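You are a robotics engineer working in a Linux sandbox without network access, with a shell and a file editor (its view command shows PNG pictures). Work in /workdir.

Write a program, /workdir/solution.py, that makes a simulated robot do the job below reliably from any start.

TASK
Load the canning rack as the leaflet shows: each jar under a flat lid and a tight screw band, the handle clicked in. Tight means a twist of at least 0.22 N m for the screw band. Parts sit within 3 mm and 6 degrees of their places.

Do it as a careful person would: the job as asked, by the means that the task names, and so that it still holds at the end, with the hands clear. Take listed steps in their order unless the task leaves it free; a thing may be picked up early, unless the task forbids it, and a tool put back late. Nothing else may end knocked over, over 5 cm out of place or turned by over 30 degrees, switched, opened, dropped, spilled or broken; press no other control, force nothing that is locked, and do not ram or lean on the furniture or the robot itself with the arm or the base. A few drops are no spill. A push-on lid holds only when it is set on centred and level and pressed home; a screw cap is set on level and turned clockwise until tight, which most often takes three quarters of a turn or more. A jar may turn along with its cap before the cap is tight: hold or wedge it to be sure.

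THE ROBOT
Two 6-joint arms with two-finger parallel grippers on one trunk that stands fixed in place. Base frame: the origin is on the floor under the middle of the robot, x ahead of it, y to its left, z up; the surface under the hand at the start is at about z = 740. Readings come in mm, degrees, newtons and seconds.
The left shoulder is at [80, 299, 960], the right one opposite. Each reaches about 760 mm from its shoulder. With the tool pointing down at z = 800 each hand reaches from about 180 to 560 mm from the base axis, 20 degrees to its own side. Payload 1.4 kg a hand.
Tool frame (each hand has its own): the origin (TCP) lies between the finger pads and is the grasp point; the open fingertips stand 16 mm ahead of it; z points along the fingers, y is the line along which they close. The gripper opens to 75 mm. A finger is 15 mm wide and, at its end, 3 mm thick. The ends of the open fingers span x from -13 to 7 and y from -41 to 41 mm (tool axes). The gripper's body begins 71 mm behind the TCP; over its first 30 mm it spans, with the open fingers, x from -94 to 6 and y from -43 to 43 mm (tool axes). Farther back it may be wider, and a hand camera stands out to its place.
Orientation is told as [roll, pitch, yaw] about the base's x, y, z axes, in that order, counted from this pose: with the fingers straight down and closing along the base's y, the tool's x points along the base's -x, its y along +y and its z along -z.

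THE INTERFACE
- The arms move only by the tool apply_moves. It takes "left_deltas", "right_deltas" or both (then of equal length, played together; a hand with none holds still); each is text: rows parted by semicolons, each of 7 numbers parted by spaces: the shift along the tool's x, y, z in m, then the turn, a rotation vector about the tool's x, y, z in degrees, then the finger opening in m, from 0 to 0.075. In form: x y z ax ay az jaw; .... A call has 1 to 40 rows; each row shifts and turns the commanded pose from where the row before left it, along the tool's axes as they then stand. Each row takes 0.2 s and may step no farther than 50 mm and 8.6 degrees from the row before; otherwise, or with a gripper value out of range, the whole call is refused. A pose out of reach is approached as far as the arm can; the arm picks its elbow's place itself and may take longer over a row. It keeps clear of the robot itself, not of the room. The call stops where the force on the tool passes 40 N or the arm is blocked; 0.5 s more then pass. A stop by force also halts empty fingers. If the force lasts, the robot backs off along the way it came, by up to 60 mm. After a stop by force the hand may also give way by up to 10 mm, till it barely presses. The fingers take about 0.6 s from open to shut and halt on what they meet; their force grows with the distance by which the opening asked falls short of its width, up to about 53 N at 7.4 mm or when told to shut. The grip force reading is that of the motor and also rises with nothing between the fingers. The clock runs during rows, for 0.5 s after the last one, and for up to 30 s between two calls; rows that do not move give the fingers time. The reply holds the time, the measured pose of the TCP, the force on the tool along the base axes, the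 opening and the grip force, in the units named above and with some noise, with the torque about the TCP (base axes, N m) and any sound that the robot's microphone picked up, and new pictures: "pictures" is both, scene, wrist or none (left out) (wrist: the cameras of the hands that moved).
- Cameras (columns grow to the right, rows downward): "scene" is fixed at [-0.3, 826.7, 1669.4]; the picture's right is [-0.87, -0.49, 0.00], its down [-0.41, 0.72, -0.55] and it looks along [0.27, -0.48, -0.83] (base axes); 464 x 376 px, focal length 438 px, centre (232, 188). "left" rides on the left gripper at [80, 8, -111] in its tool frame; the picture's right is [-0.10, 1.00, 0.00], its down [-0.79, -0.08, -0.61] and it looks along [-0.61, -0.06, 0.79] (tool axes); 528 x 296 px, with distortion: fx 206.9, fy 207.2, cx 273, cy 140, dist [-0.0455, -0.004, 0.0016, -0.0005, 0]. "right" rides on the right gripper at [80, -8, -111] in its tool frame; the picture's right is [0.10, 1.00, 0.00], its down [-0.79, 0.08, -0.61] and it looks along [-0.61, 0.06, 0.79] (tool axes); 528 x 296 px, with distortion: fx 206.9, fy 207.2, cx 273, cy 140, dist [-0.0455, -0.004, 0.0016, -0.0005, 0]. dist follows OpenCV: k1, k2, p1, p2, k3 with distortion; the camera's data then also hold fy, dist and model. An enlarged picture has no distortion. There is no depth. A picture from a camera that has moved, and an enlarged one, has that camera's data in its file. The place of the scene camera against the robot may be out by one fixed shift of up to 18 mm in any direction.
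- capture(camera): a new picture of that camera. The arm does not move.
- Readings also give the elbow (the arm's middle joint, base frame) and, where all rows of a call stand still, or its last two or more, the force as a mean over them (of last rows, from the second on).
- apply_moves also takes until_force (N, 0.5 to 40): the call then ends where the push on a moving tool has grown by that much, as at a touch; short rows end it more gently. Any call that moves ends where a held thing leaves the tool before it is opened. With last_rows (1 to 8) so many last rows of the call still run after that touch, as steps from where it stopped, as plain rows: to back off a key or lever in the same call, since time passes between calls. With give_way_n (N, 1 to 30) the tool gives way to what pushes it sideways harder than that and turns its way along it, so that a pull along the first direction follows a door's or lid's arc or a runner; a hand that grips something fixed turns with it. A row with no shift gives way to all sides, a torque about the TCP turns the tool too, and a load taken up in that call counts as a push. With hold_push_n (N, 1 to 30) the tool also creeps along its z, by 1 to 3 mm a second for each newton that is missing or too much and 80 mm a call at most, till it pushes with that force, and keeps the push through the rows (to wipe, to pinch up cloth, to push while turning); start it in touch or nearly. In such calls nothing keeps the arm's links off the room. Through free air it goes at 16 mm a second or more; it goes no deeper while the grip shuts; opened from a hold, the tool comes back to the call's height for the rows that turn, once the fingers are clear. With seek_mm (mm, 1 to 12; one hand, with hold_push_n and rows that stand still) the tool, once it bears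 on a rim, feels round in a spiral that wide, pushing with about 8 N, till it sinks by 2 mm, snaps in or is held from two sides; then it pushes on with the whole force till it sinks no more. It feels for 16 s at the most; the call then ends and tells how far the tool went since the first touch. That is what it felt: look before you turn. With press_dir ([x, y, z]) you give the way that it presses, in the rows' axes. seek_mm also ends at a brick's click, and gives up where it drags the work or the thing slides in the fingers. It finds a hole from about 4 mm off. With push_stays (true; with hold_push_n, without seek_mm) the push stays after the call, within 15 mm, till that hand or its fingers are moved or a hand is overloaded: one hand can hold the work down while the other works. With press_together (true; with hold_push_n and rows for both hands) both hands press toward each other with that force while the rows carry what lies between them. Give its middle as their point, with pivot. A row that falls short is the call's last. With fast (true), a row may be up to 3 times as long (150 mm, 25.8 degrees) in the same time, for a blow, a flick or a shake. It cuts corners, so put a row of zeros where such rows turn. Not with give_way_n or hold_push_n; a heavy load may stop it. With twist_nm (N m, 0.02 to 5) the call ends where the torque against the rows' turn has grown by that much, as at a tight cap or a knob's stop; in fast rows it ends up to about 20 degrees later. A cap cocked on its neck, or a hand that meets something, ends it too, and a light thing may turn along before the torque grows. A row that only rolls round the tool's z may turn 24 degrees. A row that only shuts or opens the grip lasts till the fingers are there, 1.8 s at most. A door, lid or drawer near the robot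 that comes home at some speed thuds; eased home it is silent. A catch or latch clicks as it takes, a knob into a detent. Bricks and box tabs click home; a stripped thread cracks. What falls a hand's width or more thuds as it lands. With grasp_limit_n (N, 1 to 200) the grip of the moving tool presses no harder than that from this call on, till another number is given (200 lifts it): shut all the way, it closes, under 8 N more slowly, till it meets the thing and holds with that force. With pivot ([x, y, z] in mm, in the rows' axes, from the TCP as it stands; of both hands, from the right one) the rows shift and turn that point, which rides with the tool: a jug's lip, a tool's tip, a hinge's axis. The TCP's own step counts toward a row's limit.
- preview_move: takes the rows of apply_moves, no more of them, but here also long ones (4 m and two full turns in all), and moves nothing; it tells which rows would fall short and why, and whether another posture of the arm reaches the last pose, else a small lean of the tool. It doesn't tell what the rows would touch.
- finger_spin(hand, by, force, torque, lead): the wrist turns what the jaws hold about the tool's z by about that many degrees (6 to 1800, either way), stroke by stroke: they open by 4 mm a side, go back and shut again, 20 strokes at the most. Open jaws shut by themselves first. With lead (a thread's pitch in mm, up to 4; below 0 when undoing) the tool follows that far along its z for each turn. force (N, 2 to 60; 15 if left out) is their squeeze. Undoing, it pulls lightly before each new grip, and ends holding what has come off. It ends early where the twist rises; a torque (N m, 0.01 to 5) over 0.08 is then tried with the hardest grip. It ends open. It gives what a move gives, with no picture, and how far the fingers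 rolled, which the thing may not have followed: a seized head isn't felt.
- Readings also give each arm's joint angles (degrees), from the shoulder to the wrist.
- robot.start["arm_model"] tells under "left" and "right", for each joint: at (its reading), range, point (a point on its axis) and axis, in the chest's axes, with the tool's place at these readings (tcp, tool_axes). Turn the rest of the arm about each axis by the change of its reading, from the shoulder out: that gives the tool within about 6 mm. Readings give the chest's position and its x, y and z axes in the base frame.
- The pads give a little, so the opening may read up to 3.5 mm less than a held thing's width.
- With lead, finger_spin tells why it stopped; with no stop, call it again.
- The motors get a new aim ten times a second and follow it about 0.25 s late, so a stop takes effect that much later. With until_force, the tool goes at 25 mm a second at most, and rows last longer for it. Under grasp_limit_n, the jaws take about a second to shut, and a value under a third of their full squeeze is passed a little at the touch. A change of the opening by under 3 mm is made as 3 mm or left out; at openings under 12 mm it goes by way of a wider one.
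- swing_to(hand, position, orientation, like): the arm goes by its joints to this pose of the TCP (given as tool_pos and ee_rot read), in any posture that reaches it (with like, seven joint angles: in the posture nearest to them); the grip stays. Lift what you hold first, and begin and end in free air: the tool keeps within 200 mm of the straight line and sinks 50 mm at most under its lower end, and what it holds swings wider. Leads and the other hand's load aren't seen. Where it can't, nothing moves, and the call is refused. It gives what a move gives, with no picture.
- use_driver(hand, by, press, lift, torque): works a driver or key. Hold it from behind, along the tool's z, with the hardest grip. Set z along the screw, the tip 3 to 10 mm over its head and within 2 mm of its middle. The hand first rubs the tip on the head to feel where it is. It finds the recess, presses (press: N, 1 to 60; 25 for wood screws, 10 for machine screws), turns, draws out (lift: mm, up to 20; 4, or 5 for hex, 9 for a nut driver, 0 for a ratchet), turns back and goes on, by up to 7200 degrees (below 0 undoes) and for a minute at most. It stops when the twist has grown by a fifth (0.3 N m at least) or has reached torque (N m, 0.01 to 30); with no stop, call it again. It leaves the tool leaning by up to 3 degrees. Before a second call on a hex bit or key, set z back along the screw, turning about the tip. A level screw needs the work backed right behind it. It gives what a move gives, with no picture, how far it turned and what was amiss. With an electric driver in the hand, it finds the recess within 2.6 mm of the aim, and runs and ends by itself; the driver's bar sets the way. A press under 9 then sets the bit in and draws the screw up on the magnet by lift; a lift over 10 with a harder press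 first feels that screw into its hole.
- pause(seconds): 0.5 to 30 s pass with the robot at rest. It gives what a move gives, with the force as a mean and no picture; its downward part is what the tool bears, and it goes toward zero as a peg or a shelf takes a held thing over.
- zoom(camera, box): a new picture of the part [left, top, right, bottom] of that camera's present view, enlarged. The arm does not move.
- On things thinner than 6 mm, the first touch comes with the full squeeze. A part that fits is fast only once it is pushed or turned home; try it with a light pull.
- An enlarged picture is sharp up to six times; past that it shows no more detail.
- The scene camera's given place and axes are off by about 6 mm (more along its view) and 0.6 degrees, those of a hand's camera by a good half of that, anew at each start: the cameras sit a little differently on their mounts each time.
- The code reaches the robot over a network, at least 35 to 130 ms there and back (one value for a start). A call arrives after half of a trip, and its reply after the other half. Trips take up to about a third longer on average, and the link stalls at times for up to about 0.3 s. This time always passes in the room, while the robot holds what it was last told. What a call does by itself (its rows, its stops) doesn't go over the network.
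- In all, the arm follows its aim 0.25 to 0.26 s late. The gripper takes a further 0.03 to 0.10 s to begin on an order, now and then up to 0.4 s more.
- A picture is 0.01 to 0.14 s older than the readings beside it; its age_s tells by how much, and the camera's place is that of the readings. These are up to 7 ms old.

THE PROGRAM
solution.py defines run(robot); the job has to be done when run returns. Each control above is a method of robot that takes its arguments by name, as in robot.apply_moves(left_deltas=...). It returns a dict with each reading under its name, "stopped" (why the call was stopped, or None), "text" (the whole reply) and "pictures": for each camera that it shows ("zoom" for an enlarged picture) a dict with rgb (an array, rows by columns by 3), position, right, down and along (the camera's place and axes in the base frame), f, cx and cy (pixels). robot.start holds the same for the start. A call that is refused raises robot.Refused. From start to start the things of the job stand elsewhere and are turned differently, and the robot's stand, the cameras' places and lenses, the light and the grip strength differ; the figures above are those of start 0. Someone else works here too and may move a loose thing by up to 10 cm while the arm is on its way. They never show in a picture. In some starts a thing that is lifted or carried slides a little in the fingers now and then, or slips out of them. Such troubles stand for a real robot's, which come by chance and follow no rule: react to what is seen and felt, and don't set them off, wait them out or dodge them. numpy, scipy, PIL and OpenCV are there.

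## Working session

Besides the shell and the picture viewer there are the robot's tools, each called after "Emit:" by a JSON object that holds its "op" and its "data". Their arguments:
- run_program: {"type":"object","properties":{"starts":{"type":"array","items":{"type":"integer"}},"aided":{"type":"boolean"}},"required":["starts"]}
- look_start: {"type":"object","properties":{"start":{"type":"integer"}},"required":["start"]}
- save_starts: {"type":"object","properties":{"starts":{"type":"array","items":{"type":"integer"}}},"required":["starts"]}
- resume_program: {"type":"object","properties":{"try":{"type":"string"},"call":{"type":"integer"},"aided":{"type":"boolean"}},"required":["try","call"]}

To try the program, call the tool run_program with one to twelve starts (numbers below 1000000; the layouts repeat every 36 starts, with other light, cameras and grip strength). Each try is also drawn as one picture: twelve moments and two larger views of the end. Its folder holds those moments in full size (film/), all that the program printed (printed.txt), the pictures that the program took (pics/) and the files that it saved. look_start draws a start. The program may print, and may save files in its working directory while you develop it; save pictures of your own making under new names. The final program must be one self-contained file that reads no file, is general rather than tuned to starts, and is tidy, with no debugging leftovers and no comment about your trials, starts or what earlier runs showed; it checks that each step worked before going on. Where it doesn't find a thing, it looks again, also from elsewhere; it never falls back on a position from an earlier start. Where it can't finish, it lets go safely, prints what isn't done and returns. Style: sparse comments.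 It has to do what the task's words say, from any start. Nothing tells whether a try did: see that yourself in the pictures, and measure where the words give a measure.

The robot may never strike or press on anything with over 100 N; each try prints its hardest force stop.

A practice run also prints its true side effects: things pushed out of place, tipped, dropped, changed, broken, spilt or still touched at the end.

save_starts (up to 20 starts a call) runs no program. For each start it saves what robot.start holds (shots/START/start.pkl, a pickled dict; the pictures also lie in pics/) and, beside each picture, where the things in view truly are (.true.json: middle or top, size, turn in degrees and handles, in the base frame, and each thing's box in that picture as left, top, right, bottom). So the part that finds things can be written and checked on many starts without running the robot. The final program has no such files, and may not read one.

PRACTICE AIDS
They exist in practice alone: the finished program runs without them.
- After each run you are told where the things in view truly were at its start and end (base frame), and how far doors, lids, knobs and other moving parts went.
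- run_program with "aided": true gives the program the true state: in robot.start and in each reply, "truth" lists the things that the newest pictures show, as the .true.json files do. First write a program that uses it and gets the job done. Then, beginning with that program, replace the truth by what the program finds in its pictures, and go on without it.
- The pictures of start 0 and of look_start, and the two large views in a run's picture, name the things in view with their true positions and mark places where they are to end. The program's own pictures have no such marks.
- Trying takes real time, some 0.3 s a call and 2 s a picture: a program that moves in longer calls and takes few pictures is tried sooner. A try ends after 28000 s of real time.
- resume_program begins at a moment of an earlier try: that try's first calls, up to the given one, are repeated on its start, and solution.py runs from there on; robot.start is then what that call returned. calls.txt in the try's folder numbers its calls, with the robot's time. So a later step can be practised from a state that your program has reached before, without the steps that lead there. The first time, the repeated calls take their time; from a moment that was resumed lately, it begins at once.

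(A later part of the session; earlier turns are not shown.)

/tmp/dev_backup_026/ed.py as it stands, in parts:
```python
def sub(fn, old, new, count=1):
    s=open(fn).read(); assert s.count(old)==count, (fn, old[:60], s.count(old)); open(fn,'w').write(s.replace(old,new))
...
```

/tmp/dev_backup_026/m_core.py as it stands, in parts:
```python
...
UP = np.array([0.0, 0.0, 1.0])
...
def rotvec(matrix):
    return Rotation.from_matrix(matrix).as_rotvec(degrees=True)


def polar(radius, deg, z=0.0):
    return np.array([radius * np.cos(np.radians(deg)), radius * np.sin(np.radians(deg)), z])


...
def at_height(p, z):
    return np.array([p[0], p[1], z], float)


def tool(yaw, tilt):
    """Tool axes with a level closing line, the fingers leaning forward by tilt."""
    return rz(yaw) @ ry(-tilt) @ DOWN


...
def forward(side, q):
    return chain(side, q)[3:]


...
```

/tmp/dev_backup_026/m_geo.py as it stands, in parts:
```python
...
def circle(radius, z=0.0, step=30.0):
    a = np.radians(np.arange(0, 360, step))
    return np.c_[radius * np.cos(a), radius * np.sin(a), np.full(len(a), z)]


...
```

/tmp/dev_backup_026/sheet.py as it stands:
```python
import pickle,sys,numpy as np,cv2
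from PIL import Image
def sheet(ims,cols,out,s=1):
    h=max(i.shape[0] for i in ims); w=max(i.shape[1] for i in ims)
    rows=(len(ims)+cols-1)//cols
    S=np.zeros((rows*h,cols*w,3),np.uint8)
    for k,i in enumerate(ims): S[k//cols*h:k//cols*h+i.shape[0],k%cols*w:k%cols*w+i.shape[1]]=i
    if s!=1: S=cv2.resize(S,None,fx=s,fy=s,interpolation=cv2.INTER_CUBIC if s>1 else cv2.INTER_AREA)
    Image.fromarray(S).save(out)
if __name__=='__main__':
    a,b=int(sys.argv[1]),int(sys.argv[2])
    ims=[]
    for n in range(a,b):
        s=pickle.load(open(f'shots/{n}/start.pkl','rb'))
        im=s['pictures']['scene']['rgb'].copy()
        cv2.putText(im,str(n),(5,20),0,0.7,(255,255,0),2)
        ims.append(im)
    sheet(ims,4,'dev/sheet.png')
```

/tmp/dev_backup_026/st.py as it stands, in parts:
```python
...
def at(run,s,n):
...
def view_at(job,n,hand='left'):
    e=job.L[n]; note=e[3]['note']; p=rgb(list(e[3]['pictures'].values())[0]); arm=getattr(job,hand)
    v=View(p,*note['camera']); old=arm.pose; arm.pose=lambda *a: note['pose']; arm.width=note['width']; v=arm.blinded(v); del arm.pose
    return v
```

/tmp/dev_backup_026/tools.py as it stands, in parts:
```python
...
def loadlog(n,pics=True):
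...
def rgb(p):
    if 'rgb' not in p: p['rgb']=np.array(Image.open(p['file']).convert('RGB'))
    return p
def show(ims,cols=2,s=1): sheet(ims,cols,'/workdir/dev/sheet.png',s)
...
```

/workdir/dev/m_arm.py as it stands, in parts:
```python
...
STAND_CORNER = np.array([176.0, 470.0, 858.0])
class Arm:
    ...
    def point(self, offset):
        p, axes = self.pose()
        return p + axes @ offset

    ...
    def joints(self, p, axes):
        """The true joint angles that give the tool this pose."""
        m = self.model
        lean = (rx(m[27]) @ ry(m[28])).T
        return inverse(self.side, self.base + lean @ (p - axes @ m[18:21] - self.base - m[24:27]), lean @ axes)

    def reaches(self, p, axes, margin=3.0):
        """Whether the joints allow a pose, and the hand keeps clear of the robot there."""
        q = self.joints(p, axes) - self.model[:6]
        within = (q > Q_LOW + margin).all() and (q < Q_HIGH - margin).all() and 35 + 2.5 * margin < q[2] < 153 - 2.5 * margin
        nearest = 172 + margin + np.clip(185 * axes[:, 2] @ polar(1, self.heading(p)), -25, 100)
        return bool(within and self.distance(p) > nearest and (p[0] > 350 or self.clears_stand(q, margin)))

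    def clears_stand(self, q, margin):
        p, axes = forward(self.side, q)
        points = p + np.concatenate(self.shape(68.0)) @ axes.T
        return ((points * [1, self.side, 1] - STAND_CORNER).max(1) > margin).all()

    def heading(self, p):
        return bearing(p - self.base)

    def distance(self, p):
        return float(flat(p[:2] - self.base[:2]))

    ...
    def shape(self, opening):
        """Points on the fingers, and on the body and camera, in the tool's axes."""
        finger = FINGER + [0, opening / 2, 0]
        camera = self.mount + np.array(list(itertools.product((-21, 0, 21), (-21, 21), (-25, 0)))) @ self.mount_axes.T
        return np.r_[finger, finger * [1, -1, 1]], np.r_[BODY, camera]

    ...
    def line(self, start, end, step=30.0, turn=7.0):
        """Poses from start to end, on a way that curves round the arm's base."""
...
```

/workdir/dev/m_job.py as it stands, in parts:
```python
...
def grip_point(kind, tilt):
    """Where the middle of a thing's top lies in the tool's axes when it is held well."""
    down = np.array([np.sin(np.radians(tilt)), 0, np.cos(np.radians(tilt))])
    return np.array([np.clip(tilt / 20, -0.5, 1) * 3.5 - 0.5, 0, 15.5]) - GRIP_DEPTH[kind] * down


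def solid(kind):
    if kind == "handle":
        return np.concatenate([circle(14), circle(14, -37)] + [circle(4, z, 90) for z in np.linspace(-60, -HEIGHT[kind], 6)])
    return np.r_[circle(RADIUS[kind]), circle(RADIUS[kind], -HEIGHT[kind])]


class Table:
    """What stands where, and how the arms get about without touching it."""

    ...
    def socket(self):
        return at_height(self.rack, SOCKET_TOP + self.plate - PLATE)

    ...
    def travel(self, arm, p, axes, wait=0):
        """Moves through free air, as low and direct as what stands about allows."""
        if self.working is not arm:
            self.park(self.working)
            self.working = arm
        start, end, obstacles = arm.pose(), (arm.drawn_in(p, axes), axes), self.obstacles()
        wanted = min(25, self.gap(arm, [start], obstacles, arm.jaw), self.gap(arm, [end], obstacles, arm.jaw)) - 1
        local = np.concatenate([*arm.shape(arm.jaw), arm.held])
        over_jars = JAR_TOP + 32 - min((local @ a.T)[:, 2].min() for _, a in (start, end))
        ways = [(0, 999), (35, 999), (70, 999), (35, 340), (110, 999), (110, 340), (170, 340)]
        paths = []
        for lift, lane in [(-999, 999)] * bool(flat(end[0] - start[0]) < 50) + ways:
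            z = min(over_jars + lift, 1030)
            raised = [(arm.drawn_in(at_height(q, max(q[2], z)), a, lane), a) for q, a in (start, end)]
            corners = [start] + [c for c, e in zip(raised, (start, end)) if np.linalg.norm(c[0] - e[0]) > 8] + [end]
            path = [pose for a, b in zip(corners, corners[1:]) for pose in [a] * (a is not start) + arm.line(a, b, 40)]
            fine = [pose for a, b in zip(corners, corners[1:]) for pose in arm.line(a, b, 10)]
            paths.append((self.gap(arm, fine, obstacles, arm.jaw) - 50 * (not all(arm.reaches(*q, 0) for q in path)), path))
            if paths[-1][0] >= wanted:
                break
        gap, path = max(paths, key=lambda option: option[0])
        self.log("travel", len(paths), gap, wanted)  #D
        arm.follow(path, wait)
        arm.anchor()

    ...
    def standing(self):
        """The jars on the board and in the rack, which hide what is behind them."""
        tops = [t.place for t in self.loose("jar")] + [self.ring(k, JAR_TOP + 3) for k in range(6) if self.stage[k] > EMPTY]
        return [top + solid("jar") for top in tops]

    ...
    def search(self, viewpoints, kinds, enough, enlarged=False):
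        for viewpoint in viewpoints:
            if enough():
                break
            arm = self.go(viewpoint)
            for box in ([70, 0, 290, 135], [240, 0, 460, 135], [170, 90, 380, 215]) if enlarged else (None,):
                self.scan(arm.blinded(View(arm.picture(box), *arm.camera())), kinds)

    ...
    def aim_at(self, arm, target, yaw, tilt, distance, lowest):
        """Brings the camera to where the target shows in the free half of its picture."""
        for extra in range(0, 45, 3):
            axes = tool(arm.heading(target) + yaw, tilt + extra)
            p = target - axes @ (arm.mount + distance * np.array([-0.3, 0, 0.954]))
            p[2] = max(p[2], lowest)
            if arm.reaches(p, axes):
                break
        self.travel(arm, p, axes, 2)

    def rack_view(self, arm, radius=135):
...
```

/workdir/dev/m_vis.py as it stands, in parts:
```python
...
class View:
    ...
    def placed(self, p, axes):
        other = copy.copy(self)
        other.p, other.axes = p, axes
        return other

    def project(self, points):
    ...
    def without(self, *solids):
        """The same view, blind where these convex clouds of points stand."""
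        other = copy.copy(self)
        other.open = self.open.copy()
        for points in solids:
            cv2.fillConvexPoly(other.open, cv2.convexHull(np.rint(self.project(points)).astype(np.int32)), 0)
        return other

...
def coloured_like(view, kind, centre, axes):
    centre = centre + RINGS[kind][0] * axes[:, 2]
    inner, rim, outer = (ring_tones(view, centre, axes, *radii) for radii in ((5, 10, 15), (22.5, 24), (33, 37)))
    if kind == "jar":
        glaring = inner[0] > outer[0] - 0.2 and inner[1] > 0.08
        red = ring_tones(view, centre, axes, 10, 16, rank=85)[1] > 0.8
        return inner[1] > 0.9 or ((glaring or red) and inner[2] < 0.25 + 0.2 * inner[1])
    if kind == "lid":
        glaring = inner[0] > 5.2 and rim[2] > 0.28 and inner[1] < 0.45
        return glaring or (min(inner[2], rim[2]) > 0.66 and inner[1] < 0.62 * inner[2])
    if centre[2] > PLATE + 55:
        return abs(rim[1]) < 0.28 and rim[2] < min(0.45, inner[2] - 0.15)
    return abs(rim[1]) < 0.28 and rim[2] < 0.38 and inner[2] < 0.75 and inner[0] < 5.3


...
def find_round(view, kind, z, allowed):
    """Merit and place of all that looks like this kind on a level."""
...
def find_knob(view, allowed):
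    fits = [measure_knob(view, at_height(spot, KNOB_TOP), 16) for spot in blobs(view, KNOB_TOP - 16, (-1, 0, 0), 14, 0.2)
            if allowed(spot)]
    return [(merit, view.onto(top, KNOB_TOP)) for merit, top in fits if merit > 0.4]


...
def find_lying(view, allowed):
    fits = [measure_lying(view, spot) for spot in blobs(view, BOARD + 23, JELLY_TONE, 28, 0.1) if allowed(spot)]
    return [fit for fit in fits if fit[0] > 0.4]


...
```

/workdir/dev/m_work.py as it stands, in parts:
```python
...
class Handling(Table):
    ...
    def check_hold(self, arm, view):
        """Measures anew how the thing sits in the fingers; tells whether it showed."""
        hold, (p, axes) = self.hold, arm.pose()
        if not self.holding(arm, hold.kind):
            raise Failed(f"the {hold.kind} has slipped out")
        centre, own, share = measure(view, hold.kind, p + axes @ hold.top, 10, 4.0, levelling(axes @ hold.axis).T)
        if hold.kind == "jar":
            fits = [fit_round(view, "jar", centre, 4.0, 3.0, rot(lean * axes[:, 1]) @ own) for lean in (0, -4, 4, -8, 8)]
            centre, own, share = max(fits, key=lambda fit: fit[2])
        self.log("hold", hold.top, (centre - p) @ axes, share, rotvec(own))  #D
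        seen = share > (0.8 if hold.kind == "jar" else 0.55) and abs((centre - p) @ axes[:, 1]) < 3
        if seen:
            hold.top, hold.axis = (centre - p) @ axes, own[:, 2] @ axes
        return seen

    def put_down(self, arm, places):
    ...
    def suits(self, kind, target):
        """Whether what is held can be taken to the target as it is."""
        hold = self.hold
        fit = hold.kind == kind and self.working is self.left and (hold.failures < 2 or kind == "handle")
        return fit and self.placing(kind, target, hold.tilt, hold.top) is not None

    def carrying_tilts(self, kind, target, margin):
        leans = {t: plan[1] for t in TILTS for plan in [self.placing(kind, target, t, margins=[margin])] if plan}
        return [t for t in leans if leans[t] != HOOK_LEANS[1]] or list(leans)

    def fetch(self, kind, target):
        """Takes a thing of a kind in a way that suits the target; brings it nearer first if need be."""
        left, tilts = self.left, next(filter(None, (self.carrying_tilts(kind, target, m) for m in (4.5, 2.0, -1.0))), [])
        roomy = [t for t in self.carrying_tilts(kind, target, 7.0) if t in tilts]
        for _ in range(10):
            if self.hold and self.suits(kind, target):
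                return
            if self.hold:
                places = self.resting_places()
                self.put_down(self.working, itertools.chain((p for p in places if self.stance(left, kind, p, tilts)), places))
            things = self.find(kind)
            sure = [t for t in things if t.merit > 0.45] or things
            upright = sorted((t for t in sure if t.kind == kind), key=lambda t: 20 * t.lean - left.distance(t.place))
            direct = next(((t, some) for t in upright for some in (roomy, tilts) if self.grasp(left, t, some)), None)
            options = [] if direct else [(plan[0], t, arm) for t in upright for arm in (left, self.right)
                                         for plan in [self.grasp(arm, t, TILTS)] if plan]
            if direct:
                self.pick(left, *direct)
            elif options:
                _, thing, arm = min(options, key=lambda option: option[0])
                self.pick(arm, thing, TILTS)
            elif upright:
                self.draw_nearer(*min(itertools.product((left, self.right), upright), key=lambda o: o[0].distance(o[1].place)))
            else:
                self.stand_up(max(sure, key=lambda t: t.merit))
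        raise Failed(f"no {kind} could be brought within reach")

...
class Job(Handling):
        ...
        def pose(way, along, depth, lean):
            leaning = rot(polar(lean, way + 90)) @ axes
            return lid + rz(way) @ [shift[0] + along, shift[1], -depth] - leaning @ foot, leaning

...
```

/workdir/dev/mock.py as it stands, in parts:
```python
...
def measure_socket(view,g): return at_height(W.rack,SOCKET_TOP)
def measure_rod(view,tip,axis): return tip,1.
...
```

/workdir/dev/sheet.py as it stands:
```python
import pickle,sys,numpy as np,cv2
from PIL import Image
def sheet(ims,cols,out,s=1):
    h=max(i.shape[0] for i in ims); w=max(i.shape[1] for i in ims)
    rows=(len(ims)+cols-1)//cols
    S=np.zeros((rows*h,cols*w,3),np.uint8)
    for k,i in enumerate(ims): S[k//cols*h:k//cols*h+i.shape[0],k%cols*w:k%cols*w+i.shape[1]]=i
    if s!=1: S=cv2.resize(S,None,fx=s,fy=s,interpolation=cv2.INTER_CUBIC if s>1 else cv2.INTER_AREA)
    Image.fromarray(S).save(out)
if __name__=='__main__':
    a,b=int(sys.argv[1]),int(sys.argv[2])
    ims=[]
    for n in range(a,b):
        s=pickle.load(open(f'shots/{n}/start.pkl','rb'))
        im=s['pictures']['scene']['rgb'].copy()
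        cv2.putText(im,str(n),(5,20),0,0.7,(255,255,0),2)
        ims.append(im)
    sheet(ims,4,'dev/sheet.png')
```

View /workdir/dev/sheet.png

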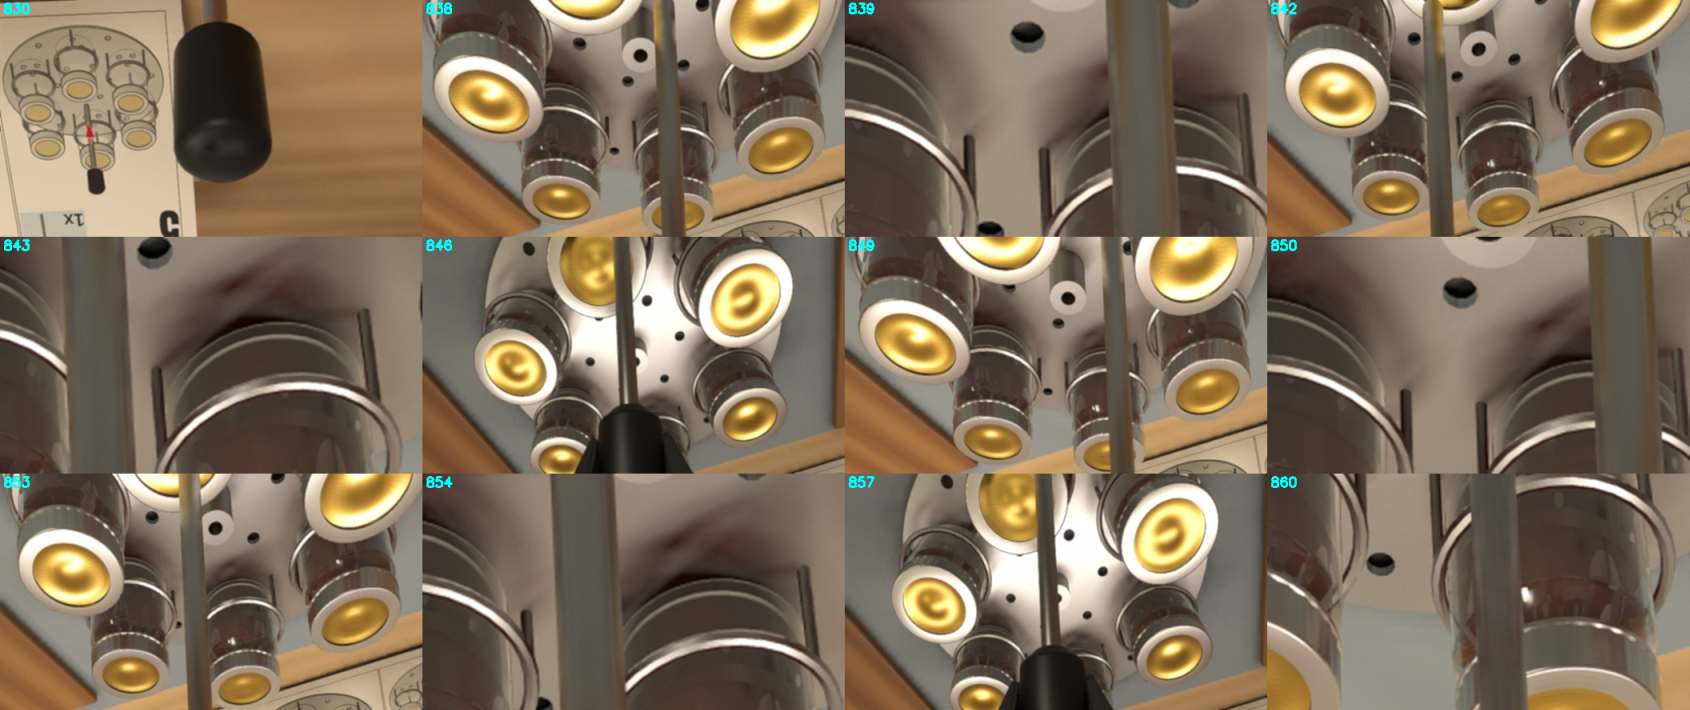

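```bash
cd /workdir/runs; for d in 02[4-9]_start* 03[01]_start*; do n=$d/notes.txt; [ -f $n ] || continue; r=$(grep -m1 " rod " $n | cut -d' ' -f3-); [ -z "$r" ] && continue; p=$(grep -m1 "pick left handle" $n | cut -d' ' -f6-); s=$(grep " socket " $n | head -4| cut -d' ' -f4- | tr '\n' ' '); l=$(grep -c " land " $n); echo "$d $p | $r | $s | lands $l"; done | cut -c1-210
```

```text
024_start0 [499.2 523.6 911.4] (10.00 26.80 20) | rod 19.60 [-0.01 -0.88 -0.00] 0.89 True | [0.02 -0.69 0.00]  | lands 1
024_start12 [617.3 427.2 912.5] (28.00 12.73 38) | rod 38.09 [3.8 0.0 -0.0] 0.74 False | [-0.72 0.35 0.00]  | lands 1
027_start11 [521.1 523.3 911.0] (14.82 25.96 20) | rod 20.31 [-0.01 -0.30 0.00] 0.95 True | [0.03 -1.06 0.00]  | lands 3
027_start12 [616.4 427.6 912.1] (28.00 12.71 38) | rod 38.39 [4.2 0.3 -0.0] 0.67 False | [0.6 1.9 0.0]  | lands 2
027_start13 [526.7 420.7 911.6] (9.97 14.29 15) | rod 16.27 [0.4 -2.3 -0.0] 0.91 True | [-0.65 0.04 -0.00]  | lands 1
027_start17 [516.6 509.2 911.7] (15.00 24.62 25) | rod 25.41 [-0.15 -0.32 -0.00] 0.95 True | [-0.46 0.08 0.00] [-0.60 0.42 0.00] [-0.40 0.58 0.00] [-0.33 0.07 -0.00]  | lands 84
027_start4 [573.3 418.5 911.9] (19.91 13.20 25) | rod 24.95 [-0.2 3.0 -0.0] 0.86 True | [-0.74 0.17 -0.00]  | lands 1
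027_start7 [615.2 467.7 911.5] (30.46 16.91 38) | rod 37.62 [5.0 1.3 -0.0] 0.59 False | [-1.33 -0.68 -0.00]  | lands 1
027_start8 [625.9 513.0 911.4] (32.91 20.60 41) | rod 41.82 [2.7 2.7 0.0] 0.64 False | [0.26 -0.27 0.00]  | lands 2
027_start9 [563.2 462.2 911.6] (21.85 17.76 30) | rod 30.43 [0.02 -0.43 0.00] 0.66 False | [-0.61 0.01 0.00]  | lands 1
031_start20 [567.9 506.1 911.5] (20.52 22.04 30) | rod 30.24 [0.6 3.9 -0.0] 0.83 False | [-0.22 0.03 0.00]  | lands 2
031_start21 [635.9 415.6 911.7] (30.34 11.46 38) | rod 37.84 [-0.84 0.39 -0.00] 0.62 False | [-0.40 0.75 -0.00]  | lands 1
031_start22 [522.3 420.7 910.7] (5.00 14.62 15) | rod 14.91 [-0.26 -0.43 -0.00] 0.84 True | [-0.39 0.11 -0.00]  | lands 2
031_start23 [443.9 387.0 911.4] (0.00 12.88 10) | rod 10.13 [0.02 0.17 -0.00] 0.91 True | [-0.65 0.09 -0.00]  | lands 1
031_start24 [509.8 469.9 911.4] (8.88 20.73 15) | rod 15.09 [-0.08 1.19 -0.00] 0.95 True | [-1.10 0.33 -0.00]  | lands 1
031_start25 [561.9 511.5 911.9] (24.67 22.75 34) | rod 33.39 [0.92 0.55 -0.00] 0.58 False | [-1.17 0.08 0.00]  | lands 1
031_start27 [518.2 512.5 911.4] (10.11 24.89 20) | rod 19.79 [-0.03 0.33 -0.00] 0.86 True | [-0.64 0.13 0.00]  | lands 1
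031_start28 [512.2 412.0 911.5] (5.44 13.90 15) | rod 15.20 [0.55 1.18 0.00] 0.95 True | [-0.99 0.02 0.00]  | lands 1
031_start30 [628.2 373.7 911.8] (28.38 7.06 38) | rod 38.22 [-0.9 2.4 -0.0] 0.28 False | False False False False  | lands 78
031_start31 [557.1 569.3 911.9] (25.90 28.17 34) | rod 33.48 [0.78 0.07 -0.00] 0.76 False | [-0.10 -0.14 0.00]  | lands 1
```

```bash
cd /workdir/dev; cat st.py; cat tools.py | head -60
```

```text
"""Loads the program's state at a saved moment, without a robot: from st import *; job=at(run,start,call)"""
import os,sys,pickle,glob
from tools import loadlog,rgb,show
os.makedirs('/tmp/st',exist_ok=True); _cwd=os.getcwd()
_src=''.join(open('/workdir/dev/'+f).read() for f in 'm_geo.py m_vis.py m_arm.py m_job.py m_work.py m_dev.py'.split())
os.chdir('/tmp/st'); exec(compile(_src,'solution','exec')); os.chdir(_cwd)
np.set_printoptions(precision=2,suppress=True,linewidth=170)
class _R:
    class Refused(Exception): pass
    _n=0; clock=0; truth=[]
def at(run,s,n):
    f=open('/workdir/runs/%03d_start%d/states.pkl'%(run,s),'rb'); st=None
    while True:
        try: m,x=pickle.load(f)
        except EOFError: break
        if m<=n: st=x
    r=_R(); L=loadlog((run,s)); r.start=L[0][3]
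    for p in r.start['pictures'].values(): rgb(p)
    job=Job(r); job.restore(st); job.L=L
    return job
def view_at(job,n,hand='left'):
    e=job.L[n]; note=e[3]['note']; p=rgb(list(e[3]['pictures'].values())[0]); arm=getattr(job,hand)
    v=View(p,*note['camera']); old=arm.pose; arm.pose=lambda *a: note['pose']; arm.width=note['width']; v=arm.blinded(v); del arm.pose
    return v
import pickle,glob,json,numpy as np,cv2,sys
from PIL import Image
sys.path.insert(0,'/workdir/dev')
from sheet import sheet
np.set_printoptions(precision=2,suppress=True,linewidth=170)
def rundir(n): return glob.glob('/workdir/runs/'+('%03d_start%d'%n if isinstance(n,tuple) else '%03d_*'%int(n)))[0]
def loadpic(f):
    d=json.load(open(f[:-4]+'.json')); d={k:(np.array(v) if isinstance(v,list) else v) for k,v in d.items()}
    d['rgb']=np.array(Image.open(f).convert('RGB')); d['file']=f; return d
def loadlog(n,pics=True):
    d=rundir(n); f=open(d+'/log.pkl','rb'); L=[]
    while True:
        try: L.append(pickle.load(f))
        except EOFError: break
    if pics:
        files={c:sorted(glob.glob(d+f'/pics/*_{c}.png'),key=lambda s:int(s.split('/')[-1].split('_')[0])) for c in ['scene','left','right','zoom']}
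        for e in L[::-1]:
            for c,p in e[3].get('pictures',{}).items():
                if files[c]: p['file']=files[c].pop()
    return L
def rgb(p):
    if 'rgb' not in p: p['rgb']=np.array(Image.open(p['file']).convert('RGB'))
    return p
def show(ims,cols=2,s=1): sheet(ims,cols,'/workdir/dev/sheet.png',s)
def pose_of(r,h):
    from scipy.spatial.transform import Rotation
    return np.array(r[h+'_tool_pos']),Rotation.from_euler('xyz',r[h+'_ee_rot'],degrees=True).as_matrix()@np.diag([-1.,1,-1])
```

```bash
cd /workdir/dev; cat > t1.py <<'E'
from st import *
job=at(31,30,827); job.awkward=[]
t=38.22; top=grip_point('handle',38); down=np.array([np.sin(np.radians(t)),0,np.cos(np.radians(t))]); foot=top+160*down
ims=[]
for n in (838,842,849,853,846,857):
    v=view_at(job,n); p,axes=job.L[n][3]['note']['pose']
    im=v.rgb.copy(); s=3; im=cv2.resize(im,None,fx=s,fy=s,interpolation=cv2.INTER_CUBIC)
    def dr(P,c):
        for u in v.project(P): cv2.circle(im,(int((u[0]+.5)*s),int((u[1]+.5)*s)),2,c,-1)
    tip=p+axes@foot; ax=-axes@down
    for z in (0,30,60,90): dr(tip+z*ax+circle(4),(0,255,0))
    dr(job.socket()+circle(4.5),(255,0,0)); dr(job.socket()+circle(12),(255,0,0))
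    c=v.project(tip); x=int(c[0]*s); 
    ims.append(im[:600,max(0,x-300):x+300])
    print(n, v.project(tip), measure_rod(v,tip,ax)[0]-tip, measure_rod(v,tip,ax)[1], measure_socket(v,job.socket()), job.socket())
show(ims,3,0.9)
E
python3 t1.py
```

```text
838 [289.78   9.69] [ 1.11  3.21 -0.  ] 0.8181818181818182 [515.84 158.33 770.9 ] [518.96 158.42 770.9 ]
842 [195.01  13.95] [ 1.12  3.27 -0.  ] 0.8936170212765957 [515.32 158.41 770.9 ] [518.96 158.42 770.9 ]
849 [323.42   8.88] [0.32 2.96 0.  ] 0.8521303258145364 [516.78 158.25 770.9 ] [518.96 158.42 770.9 ]
853 [226.46  10.18] [ 0.49  2.9  -0.  ] 0.8333333333333334 [516.88 159.11 770.9 ] [518.96 158.42 770.9 ]
846 [237.46 -57.72] [7.22 0.63 0.  ] 0.6766917293233083 None [518.96 158.42 770.9 ]
857 [236.74 -59.5 ] [7.98 0.23 0.  ] 0.6766917293233083 None [518.96 158.42 770.9 ]
```

View /workdir/dev/sheet.png

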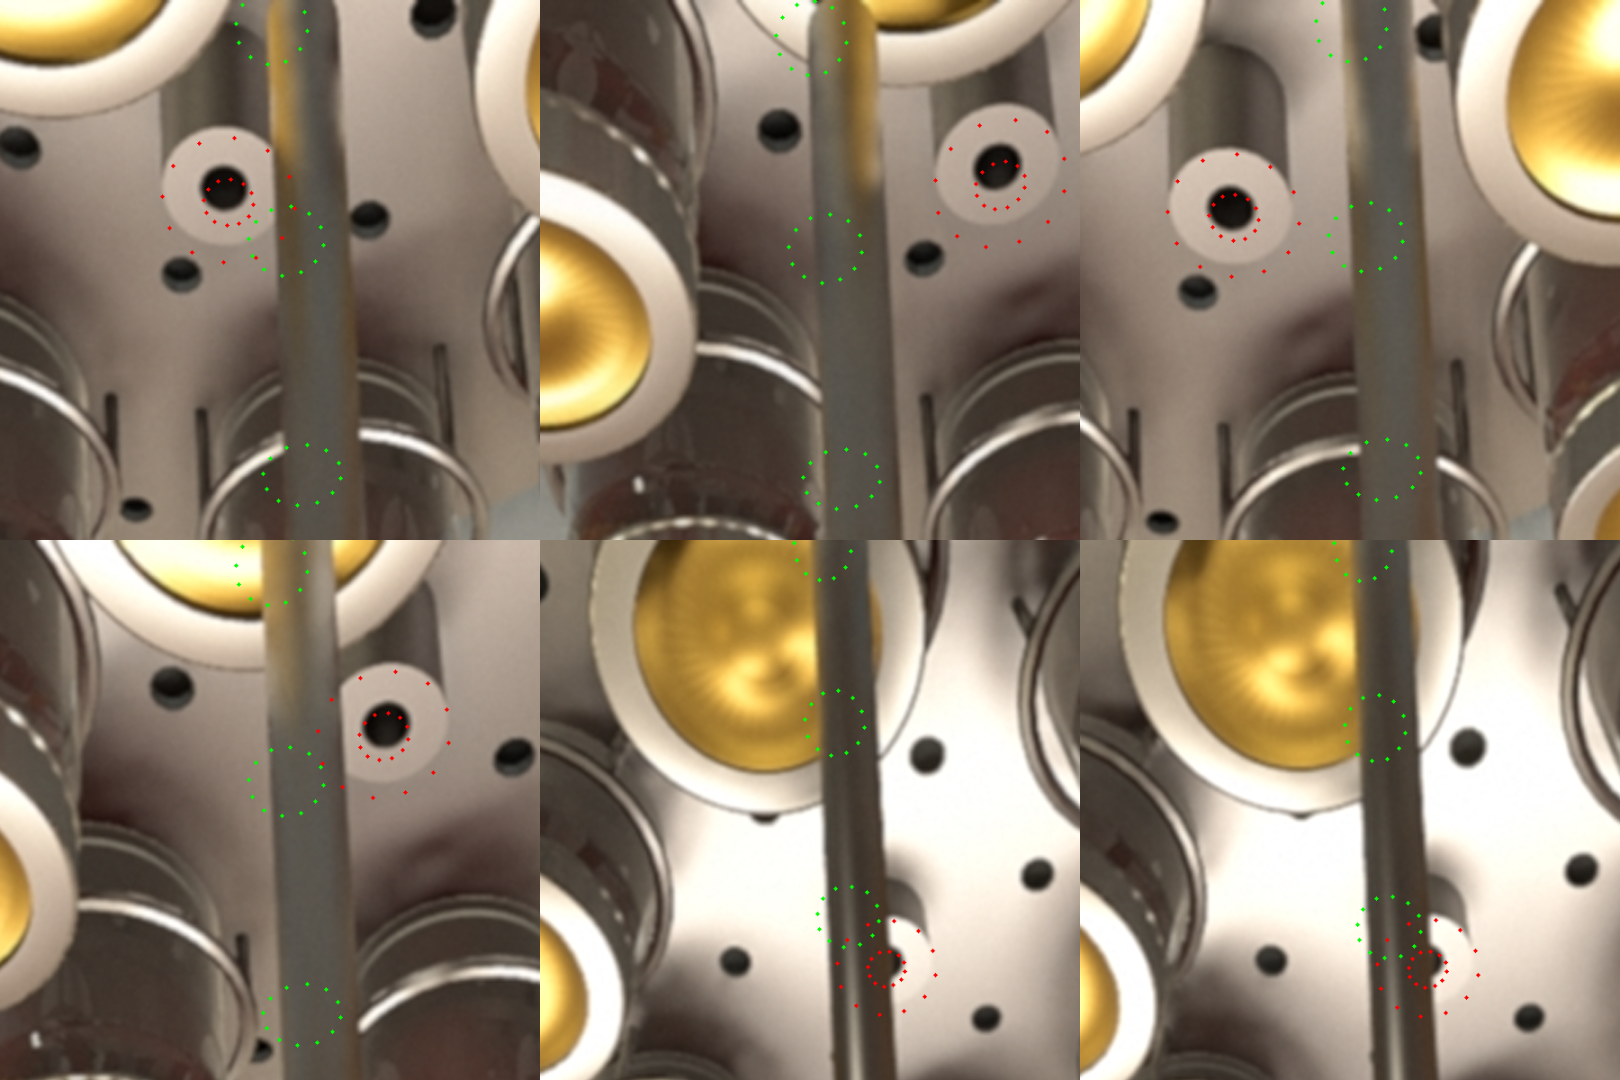

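```bash
cd /workdir/dev; cat > t1.py <<'E'
from st import *
job=at(31,30,827); job.awkward=[]; arm=job.left
for r in (500,520,540,560,575,590,605,620):
    place=at_height(arm.base,911.5)+polar(r,15); out=[]
    for t in (15,20,25,30,34,38,41):
        a=tool(15,t); p=place-a@grip_point('handle',t)
        out.append(f"{t}:{arm.joints(p,a)[2]:.0f}/{arm.joints(p+45*UP,a)[2]:.0f}{'*' if arm.reaches(p,a) and arm.reaches(p+20*UP,a,0) else ''}")
    print(r,out)
for t in (0,10,20,25,30,34,38,41,46):
    top=grip_point('handle',t); down=np.array([np.sin(np.radians(t)),0,np.cos(np.radians(t))]); foot=top+160*down
    a=tool(0,t); o=[arm.lens.placed(arm.mount,arm.mount_axes).project(foot)[1]]
    o+=[arm.lens.placed(arm.mount,arm.mount_axes).project(foot+(-np.array([x,0,80]))@a)[1] for x in (min(25-3*t,0),-60,-90,-110,-130)]
    print(t,np.round(o), (arm.mount-foot)@a.T)
E
python3 t1.py
```

```text
500 ['15:45/21*', '20:59/47*', '25:71/61*', '30:81/72*', '34:88/80*', '38:94/87*', '41:99/92*']
520 ['15:19/14', '20:47/27*', '25:61/50*', '30:73/64*', '34:80/72*', '38:87/80*', '41:92/85*']
540 ['15:14/14', '20:26/14', '25:50/34*', '30:64/53*', '34:72/64*', '38:80/73*', '41:85/78*']
560 ['15:14/14', '20:14/14', '25:32/14', '30:53/39*', '34:63/53*', '38:72/64*', '41:78/70*']
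575 ['15:14/14', '20:14/14', '25:14/14', '30:42/14', '34:55/43*', '38:65/56*', '41:72/64*']
590 ['15:14/14', '20:14/14', '25:14/14', '30:21/14', '34:45/26*', '38:58/47*', '41:65/56*']
605 ['15:14/14', '20:14/14', '25:14/14', '30:14/14', '34:30/14', '38:48/33*', '41:57/46*']
620 ['15:14/14', '20:14/14', '25:14/14', '30:14/14', '34:14/14', '38:35/14', '41:47/32*']
0 [ 60.  44.  82.  98. 108. 117.] [-76.6    4.7  254.64]
10 [39. 20. 56. 73. 83. 93.] [-94.84   4.7  239.79]
20 [16. 12. 29. 47. 57. 67.] [-110.3    4.7  222.3]
25 [ 4.  8. 15. 34. 44. 54.] [-117.66    4.7   212.35]
30 [-7.  4.  0. 19. 31. 41.] [-124.13    4.7   201.79]
34 [-17.  -1. -12.   8.  19.  29.] [-128.62    4.7   192.96]
38 [-27.  -5. -26.  -5.   7.  18.] [-132.49    4.7   183.84]
41 [-35. -10. -36. -15.  -2.   9.] [-134.97    4.7   176.84]
46 [-49. -17. -55. -32. -19.  -8.] [-138.28    4.7   164.91]
```

```bash
cd /workdir/runs; cat > /tmp/lidstat.py <<'E'
import glob,re,collections
rows=[]
for f in sorted(glob.glob('027_start*/notes.txt')+glob.glob('031_start*/notes.txt')):
    cur=None
    for l in open(f):
        m=re.search(r'pick (left|right) lid \[(.*?)\] \(\S+ \S+ (\S+)\)',l)
        if m: cur=dict(f=f[:-10],hand=m[1],place=m[2],tilt=int(m[3]),leans=[],pinch=0,hold=None); rows.append(cur)
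        elif cur:
            m=re.search(r' hold \[(.*?)\] \[(.*?)\] (\S+)',l)
            if m and not cur['leans']: cur['hold']=[round(float(b)-float(a),1) for a,b in zip(m[1].split(),m[2].split())]+[m[3]]
            m=re.search(r'lid off \[.*?\] (\S+)',l)
            if m: cur['leans'].append(float(m[1]))
            if ' pinch ' in l: cur['pinch']+=1
            if 'pick left band' in l or 'pick right band' in l: cur=None
by=collections.defaultdict(list)
for r in rows:
    if r['hand']=='left' and r['leans']: by[r['tilt']].append(r)
for t in sorted(by): print(t,len(by[t]),'askew',sum(r['pinch']>0 for r in by[t]),'pinches',[r['pinch'] for r in by[t] if r['pinch']])
for r in rows:
    if r['tilt']>=34 or r['hand']=='right': print(r['f'],r['hand'],r['place'],r['tilt'],r['hold'],r['leans'])
E
python3 /tmp/lidstat.py; grep -h "put down lid" 0*/notes.txt | head
```

```text
-5 2 askew 0 pinches []
0 2 askew 1 pinches [1]
5 1 askew 1 pinches [2]
10 76 askew 3 pinches [1, 1, 1]
15 11 askew 0 pinches []
20 8 askew 0 pinches []
25 10 askew 0 pinches []
30 8 askew 1 pinches [1]
34 6 askew 1 pinches [1]
38 3 askew 2 pinches [1, 1]
41 3 askew 1 pinches [2]
44 2 askew 1 pinches [3]
46 1 askew 1 pinches [3]
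027_start12 left 459.6 -203.8 774.2 41 [-3.5, -0.1, 3.8, '0.94'] [5.84, 4.9, 1.88]
027_start12 left 374.8 -204.7 775.1 34 [2.0, 0.1, -1.6, '1.01'] [0.53]
027_start18 left 445.7 -147.1 772.5 34 [1.1, -0.3, -0.8, '1.00'] [4.36, 0.54]
027_start2 left 450.5 -153.0 776.6 34 [0.4, -0.0, -1.4, '0.95'] [0.66]
027_start2 left 365.7 -152.2 777.4 34 [0.0, -0.1, -0.6, '0.82'] [0.3]
027_start4 left 401.4 -205.2 774.2 41 [1.7, -0.1, -2.1, '0.89'] [0.36]
027_start7 left 447.1 -153.4 773.1 38 [1.0, 0.1, -0.6, '1.02'] [0.11]
031_start21 left 435.0 -208.9 773.9 44 [-1.6, 0.0, 2.9, '0.89'] [0.14]
031_start21 left 351.4 -213.4 773.8 34 [0.7, 0.1, -1.3, '0.93'] [0.53]
031_start22 right 265.9 -201.9 773.7 10 None []
031_start23 left 216.8 -206.4 772.3 38 [-2.4, 0.6, 2.8, '0.79'] [6.81, 2.17]
031_start26 left 436.8 -251.7 770.3 46 [-9.1, -0.6, 9.8, '0.90'] [7.55, 3.91, 6.74]
031_start26 left 354.1 -259.8 771.0 44 [-2.9, -0.3, 3.9, '0.85'] [4.43, 5.69, 5.53, 1.18]
031_start26 left 432.7 -164.6 771.6 34 [1.0, 0.0, -0.1, '0.94'] [0.6]
031_start30 left 368.8 -251.9 770.8 41 [-1.3, 0.1, 0.4, '0.90'] [0.21]
031_start30 left 454.6 -162.5 770.7 38 [1.0, 0.1, -1.3, '0.92'] [0.14, 0.29]
031_start30 right 455.7 -250.3 772.4 10 None []
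317 386s put down lid [265.8 -21.2 772.9] [-0.5 -1.8 0.4]
308 380s put down lid [369.2 -73.1 771.3] [1.00 -0.35 1.25]
```

```bash
cd /workdir/dev; grep -n -E "!!" ../runs/031_start29/notes.txt | cut -c1-330 | head -8; cat > t1.py <<'E'
from st import *
L=loadlog((31,29))
for e in L[236:256]:
    r=e[3]
    if 'left_tool_pos' in r: print(e[0],e[1],np.round(r['left_tool_pos']),np.round(r['left_ee_rot']),np.round(r['left_force']),r.get('stopped'), len(e[2].get('left_deltas','').split(';')))
E
python3 t1.py; awk '$1>=234 && $1<=256' ../runs/031_start29/notes.txt | cut -c1-150
```

```text
8:15 !! apply_moves None ["left hand out of reach, approached as far as the arm can: row 6 (row 6: the arm would meet the robot's body; short by 9.0 mm and 6.0 degrees)"]
160:240 !! apply_moves None ["left hand out of reach, approached as far as the arm can: row 25 (row 25: the arm would meet the robot's body; short by 28.0 mm and 0.0 degrees)"]
163:244 !! apply_moves stopped in row 4 (left hand): the force on the tool passed its limit at 40 N (the readings are from after the stop) (hand on the robot's body); the commanded pose is now the measured one ["stopped in row 4 (left hand): the force on the tool passed its limit at 40 N (the readings are from after the stop) (h
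183:271 !! apply_moves None ["left hand out of reach, approached as far as the arm can: row 21 (row 21: the arm would meet the robot's body; short by 31.0 mm and 0.0 degrees)"]
204:300 !! apply_moves None ["left hand out of reach, approached as far as the arm can: row 28 (row 28: the arm would meet the robot's body; short by 29.0 mm and 0.0 degrees)"]
211:310 !! apply_moves None ["left hand out of reach, approached as far as the arm can: row 21 (row 21: the arm would meet the robot's body; short by 31.0 mm and 0.0 degrees)"]
218:320 !! apply_moves None ["left hand out of reach, approached as far as the arm can: row 26 (row 26: the arm would meet the robot's body; short by 33.0 mm and 0.0 degrees)"]
225:330 !! apply_moves None ["left hand out of reach, approached as far as the arm can: row 19 (row 19: the arm would meet the robot's body; short by 30.0 mm and 0.0 degrees)"]
237 apply_moves [184.  23. 820.] [-2.  1. -3.] [ 0.  0. -1.] None 12
238 swing_to [188.  17. 819.] [-3.  0. -2.] [-1.  1.  1.] None 1
240 apply_moves [166.  42. 883.] [ -3. -45. -62.] [-0. -0.  1.] None 27
241 swing_to [167.  40. 883.] [ -3. -45. -61.] [ 0. -0.  1.] None 1
242 swing_to [167.  40. 883.] [ -3. -45. -61.] [ 1. -0. -0.] None 1
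244 apply_moves [187.  -6. 884.] [ -3. -46. -62.] [ 0. -1. -1.] stopped in row 4 (left hand): the force on the tool passed its limit at 40 N (the readings are from after the stop) (hand on the robot's body); the commanded pose is now the measured one 12
245 swing_to [187.  -6. 884.] [ -3. -46. -62.] [-1.  1.  0.] None 1
246 apply_moves [187.  -6. 884.] [ -3. -46. -62.] [ 0. -1. -1.] None 1
247 apply_moves [190.  -9. 947.] [ -3. -46. -62.] [-0.  0. -1.] None 5
248 apply_moves [310.  82. 962.] [ -2.  -3. -39.] [-2.  2. -1.] None 9
249 swing_to [308.  83. 962.] [ -2.  -2. -39.] [-2.  2. -1.] None 1
251 apply_moves [ 276. -159.  822.] [ -2. -16. -62.] [ 0. -0.  0.] None 10
252 swing_to [ 278. -165.  822.] [ -2. -18. -62.] [ 0. -0.  1.] None 1
254 apply_moves [ 280. -164.  804.] [ -2. -18. -62.] [ 0. -0.  1.] None 3
255 apply_moves [ 281. -163.  791.] [ -2. -18. -62.] [-0. -1.  0.] None 4
236 288s lid off [3.8 -2.0 -0.8] 0.55 None None
236 288s == 4 (3 1 1 1 1 3)
236 288s travel 1 28.50 24
239 292s travel 8 -11.09 24
240 !! apply_moves None ["left hand out of reach, approached as far as the arm can: row 25 (row 25: the arm would meet the robot's body; short by 28.0
243 299s travel 1 81.27 24
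244 !! apply_moves stopped in row 4 (left hand): the force on the tool passed its limit at 40 N (the readings are from after the stop) (hand on the ro
245 302s TROUBLE the left arm stopped: stopped in row 4 (left hand): the force on the tool passed its limit at 40 N (the readings are from after the s
247 304s == 4 (3 1 1 1 1 3)
247 304s travel 1 103.14 24
250 307s scan ((lid [200.1 23.1 772.0] 0.60) (lid [201.5 -70.3 772.0] 0.66) (lid [204.7 -164.6 772.0] 0.55) (lid [292.6 -156.0 772.0] 0.59))
250 307s travel 1 29.00 24
253 311s pick left lid [291.1 -154.9 774.1] (5.39 -62.97 15)
```

View /workdir/start0/pics/000_scene.png

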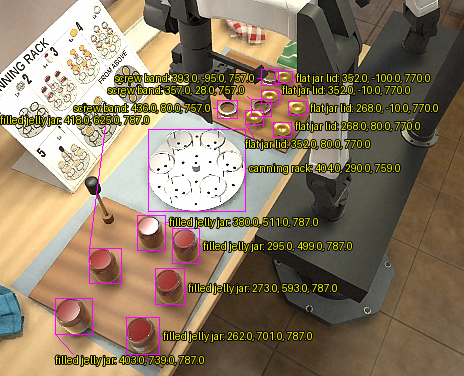

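```bash
cd /workdir/dev; cat > e1.py <<'E'
from ed import *
sub('m_arm.py','''        return bool(within and self.distance(p) > nearest and (p[0] > 350 or self.clears_stand(q, margin)))

    def clears_stand(self, q, margin):
        p, axes = forward(self.side, q)
        points = p + np.concatenate(self.shape(68.0)) @ axes.T
        return ((points * [1, self.side, 1] - STAND_CORNER).max(1) > margin).all()
''','''        return bool(within and self.distance(p) > nearest and (p[0] > 350 or self.stand_gap([forward(self.side, q)]) > margin))

    def stand_gap(self, poses):
        """The least distance between the hand, in any of these poses, and the robot's stand."""
        local = np.concatenate(self.shape(68.0))
        points = np.array([p + local @ axes.T for p, axes in poses])
        return (points * [1, self.side, 1] - STAND_CORNER).max(-1).min()

    def sees(self, p, axes, target):
        """Whether the camera has a clear view past the robot's stand."""
        edge = target - [28, 0, 0]
        sight = p + axes @ self.mount - edge
        crossing = edge + sight * (STAND_CORNER[2] - edge[2]) / sight[2]
        return (crossing * [1, self.side, 1] - STAND_CORNER)[:2].max() > -8
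''')
sub('m_job.py','''        wanted = min(25, self.gap(arm, [start], obstacles, arm.jaw), self.gap(arm, [end], obstacles, arm.jaw)) - 1
''','''
        def room(poses):
            return np.array([self.gap(arm, poses, obstacles, arm.jaw), arm.stand_gap(poses)])

        wanted = np.minimum([25, 15], room([start, end])) - [1, 3]
''')
sub('m_job.py','''            fine = [pose for a, b in zip(corners, corners[1:]) for pose in arm.line(a, b, 10)]
            paths.append((self.gap(arm, fine, obstacles, arm.jaw) - 50 * (not all(arm.reaches(*q, 0) for q in path)), path))
            if paths[-1][0] >= wanted:
                break
        gap, path = max(paths, key=lambda option: option[0])
        self.log("travel", len(paths), gap, wanted)  #D
''','''            gaps = room([pose for a, b in zip(corners, corners[1:]) for pose in arm.line(a, b, 10)])
            lack = np.maximum(wanted - gaps, 0) + 3 * np.maximum(np.minimum(wanted, 6) - gaps, 0)
            paths.append((lack.sum() + 20 * (not all(arm.reaches(*q, 0) for q in path)), path))
            if paths[-1][0] == 0:
                break
        lack, path = min(paths, key=lambda option: option[0])
        self.log("travel", len(paths), lack, wanted)  #D
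''')
sub('m_job.py','''        for extra in range(0, 45, 3):
            axes = tool(arm.heading(target) + yaw, tilt + extra)
            p = target - axes @ (arm.mount + distance * np.array([-0.3, 0, 0.954]))
            p[2] = max(p[2], lowest)
            if arm.reaches(p, axes):
                break
        self.travel(arm, p, axes, 2)
''','''        def pose(turn, further, extra):
            axes = tool(arm.heading(target) + yaw + turn, tilt + extra)
            p = target - axes @ (arm.mount + (distance + further) * np.array([-0.3, 0, 0.954]))
            return at_height(p, max(p[2], lowest)), axes

        poses = itertools.starmap(pose, itertools.product((0, -30, 30, -60), (0, 60), sorted(range(-15, 45, 3), key=abs)))
        at_worst = pose(0, 60, 42 * (arm.distance(target) > 400))
        self.travel(arm, *next((q for q in poses if arm.reaches(*q) and arm.sees(*q, target)), at_worst), 2)
''')
sub('m_job.py','''            if kind == "handle":
                found = find_knob(view, self.allowed)
            elif kind == "lying":
                found = find_lying(view.without(*self.standing()), self.allowed)
            else:
                found = [fit for z in self.levels[kind] for fit in find_round(view, kind, z, self.allowed)]
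''','''            clear = view if kind in ("jar", "handle") else view.without(*self.standing())
            if kind == "handle":
                found = find_knob(clear, self.allowed)
            elif kind == "lying":
                found = find_lying(clear, self.allowed)
            else:
                found = [fit for z in self.levels[kind] for fit in find_round(clear, kind, z, self.allowed)]
''')
sub('m_work.py','''        self.log("hold", hold.top, (centre - p) @ axes, share, rotvec(own))  #D
''','''        self.log("hold", hold.top, (centre - p) @ axes, share, rotvec(own))  #D
        sight = (centre - view.p) / np.linalg.norm(centre - view.p)
        if abs(sight @ axes @ hold.axis) < 0.38:
            # seen nearly edge on, an outline tells little of its distance
            centre = centre - sight * (sight @ (centre - arm.point(hold.top)))
''')
sub('m_work.py','''        left, tilts = self.left, next(filter(None, (self.carrying_tilts(kind, target, m) for m in (4.5, 2.0, -1.0))), [])
        roomy = [t for t in self.carrying_tilts(kind, target, 7.0) if t in tilts]
        for _ in range(10):
            if self.hold and self.suits(kind, target):
                return
''','''        left, possible = self.left, next(filter(None, (self.carrying_tilts(kind, target, m) for m in (4.5, 2.0, -1.0))), [])
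        easy = self.carrying_tilts(kind, target, 7.0)
        for attempt in range(10):
            if self.hold and self.suits(kind, target):
                return
            # lids are set on best by a hand that is not steeply tilted
            tilts = [t for t in possible if kind != "lid" or attempt > 3 or t <= max(34, possible[0])]
            roomy = [t for t in easy if t in tilts]
''')
sub('m_vis.py','''        return abs(rim[1]) < 0.28 and rim[2] < min(0.45, inner[2] - 0.15)
''','''        return abs(rim[1]) < 0.28 and rim[2] < min(0.45, inner[2] - 0.15) and inner[1] < 0.9
''')
E
python3 e1.py; grep -n "review" ../runs/031_start26/notes.txt | head -5; grep -h " review " ../runs/0*/notes.txt | cut -d' ' -f3- | sort | uniq -c | sort -rn | head -20
```

```text
156:258 334s review 5 2 (4 1)
243:379 490s review 5 4 (4 1)
262:402 518s review 5 4 (4 1)
274:414 533s review 5 4 (4 1)
293:436 560s review 5 4 (4 1)
      7 review 5 3 3
      5 review 5 4 (4 1)
      3 review 5 3 0
      3 review 0 3 0
      2 review 5 3 2
      1 review 5 4 (1 1 1)
      1 review 5 2 (4 1)
      1 review 4 3 2
      1 review 4 3 0
      1 review 2 3 3
      1 review 2 3 (0 0 0)
      1 review 1 4 (3 3 3)
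      1 review 1 3 (0 0 0)
      1 review 0 3 2
      1 review 0 3 1
      1 review 0 1 ()
```

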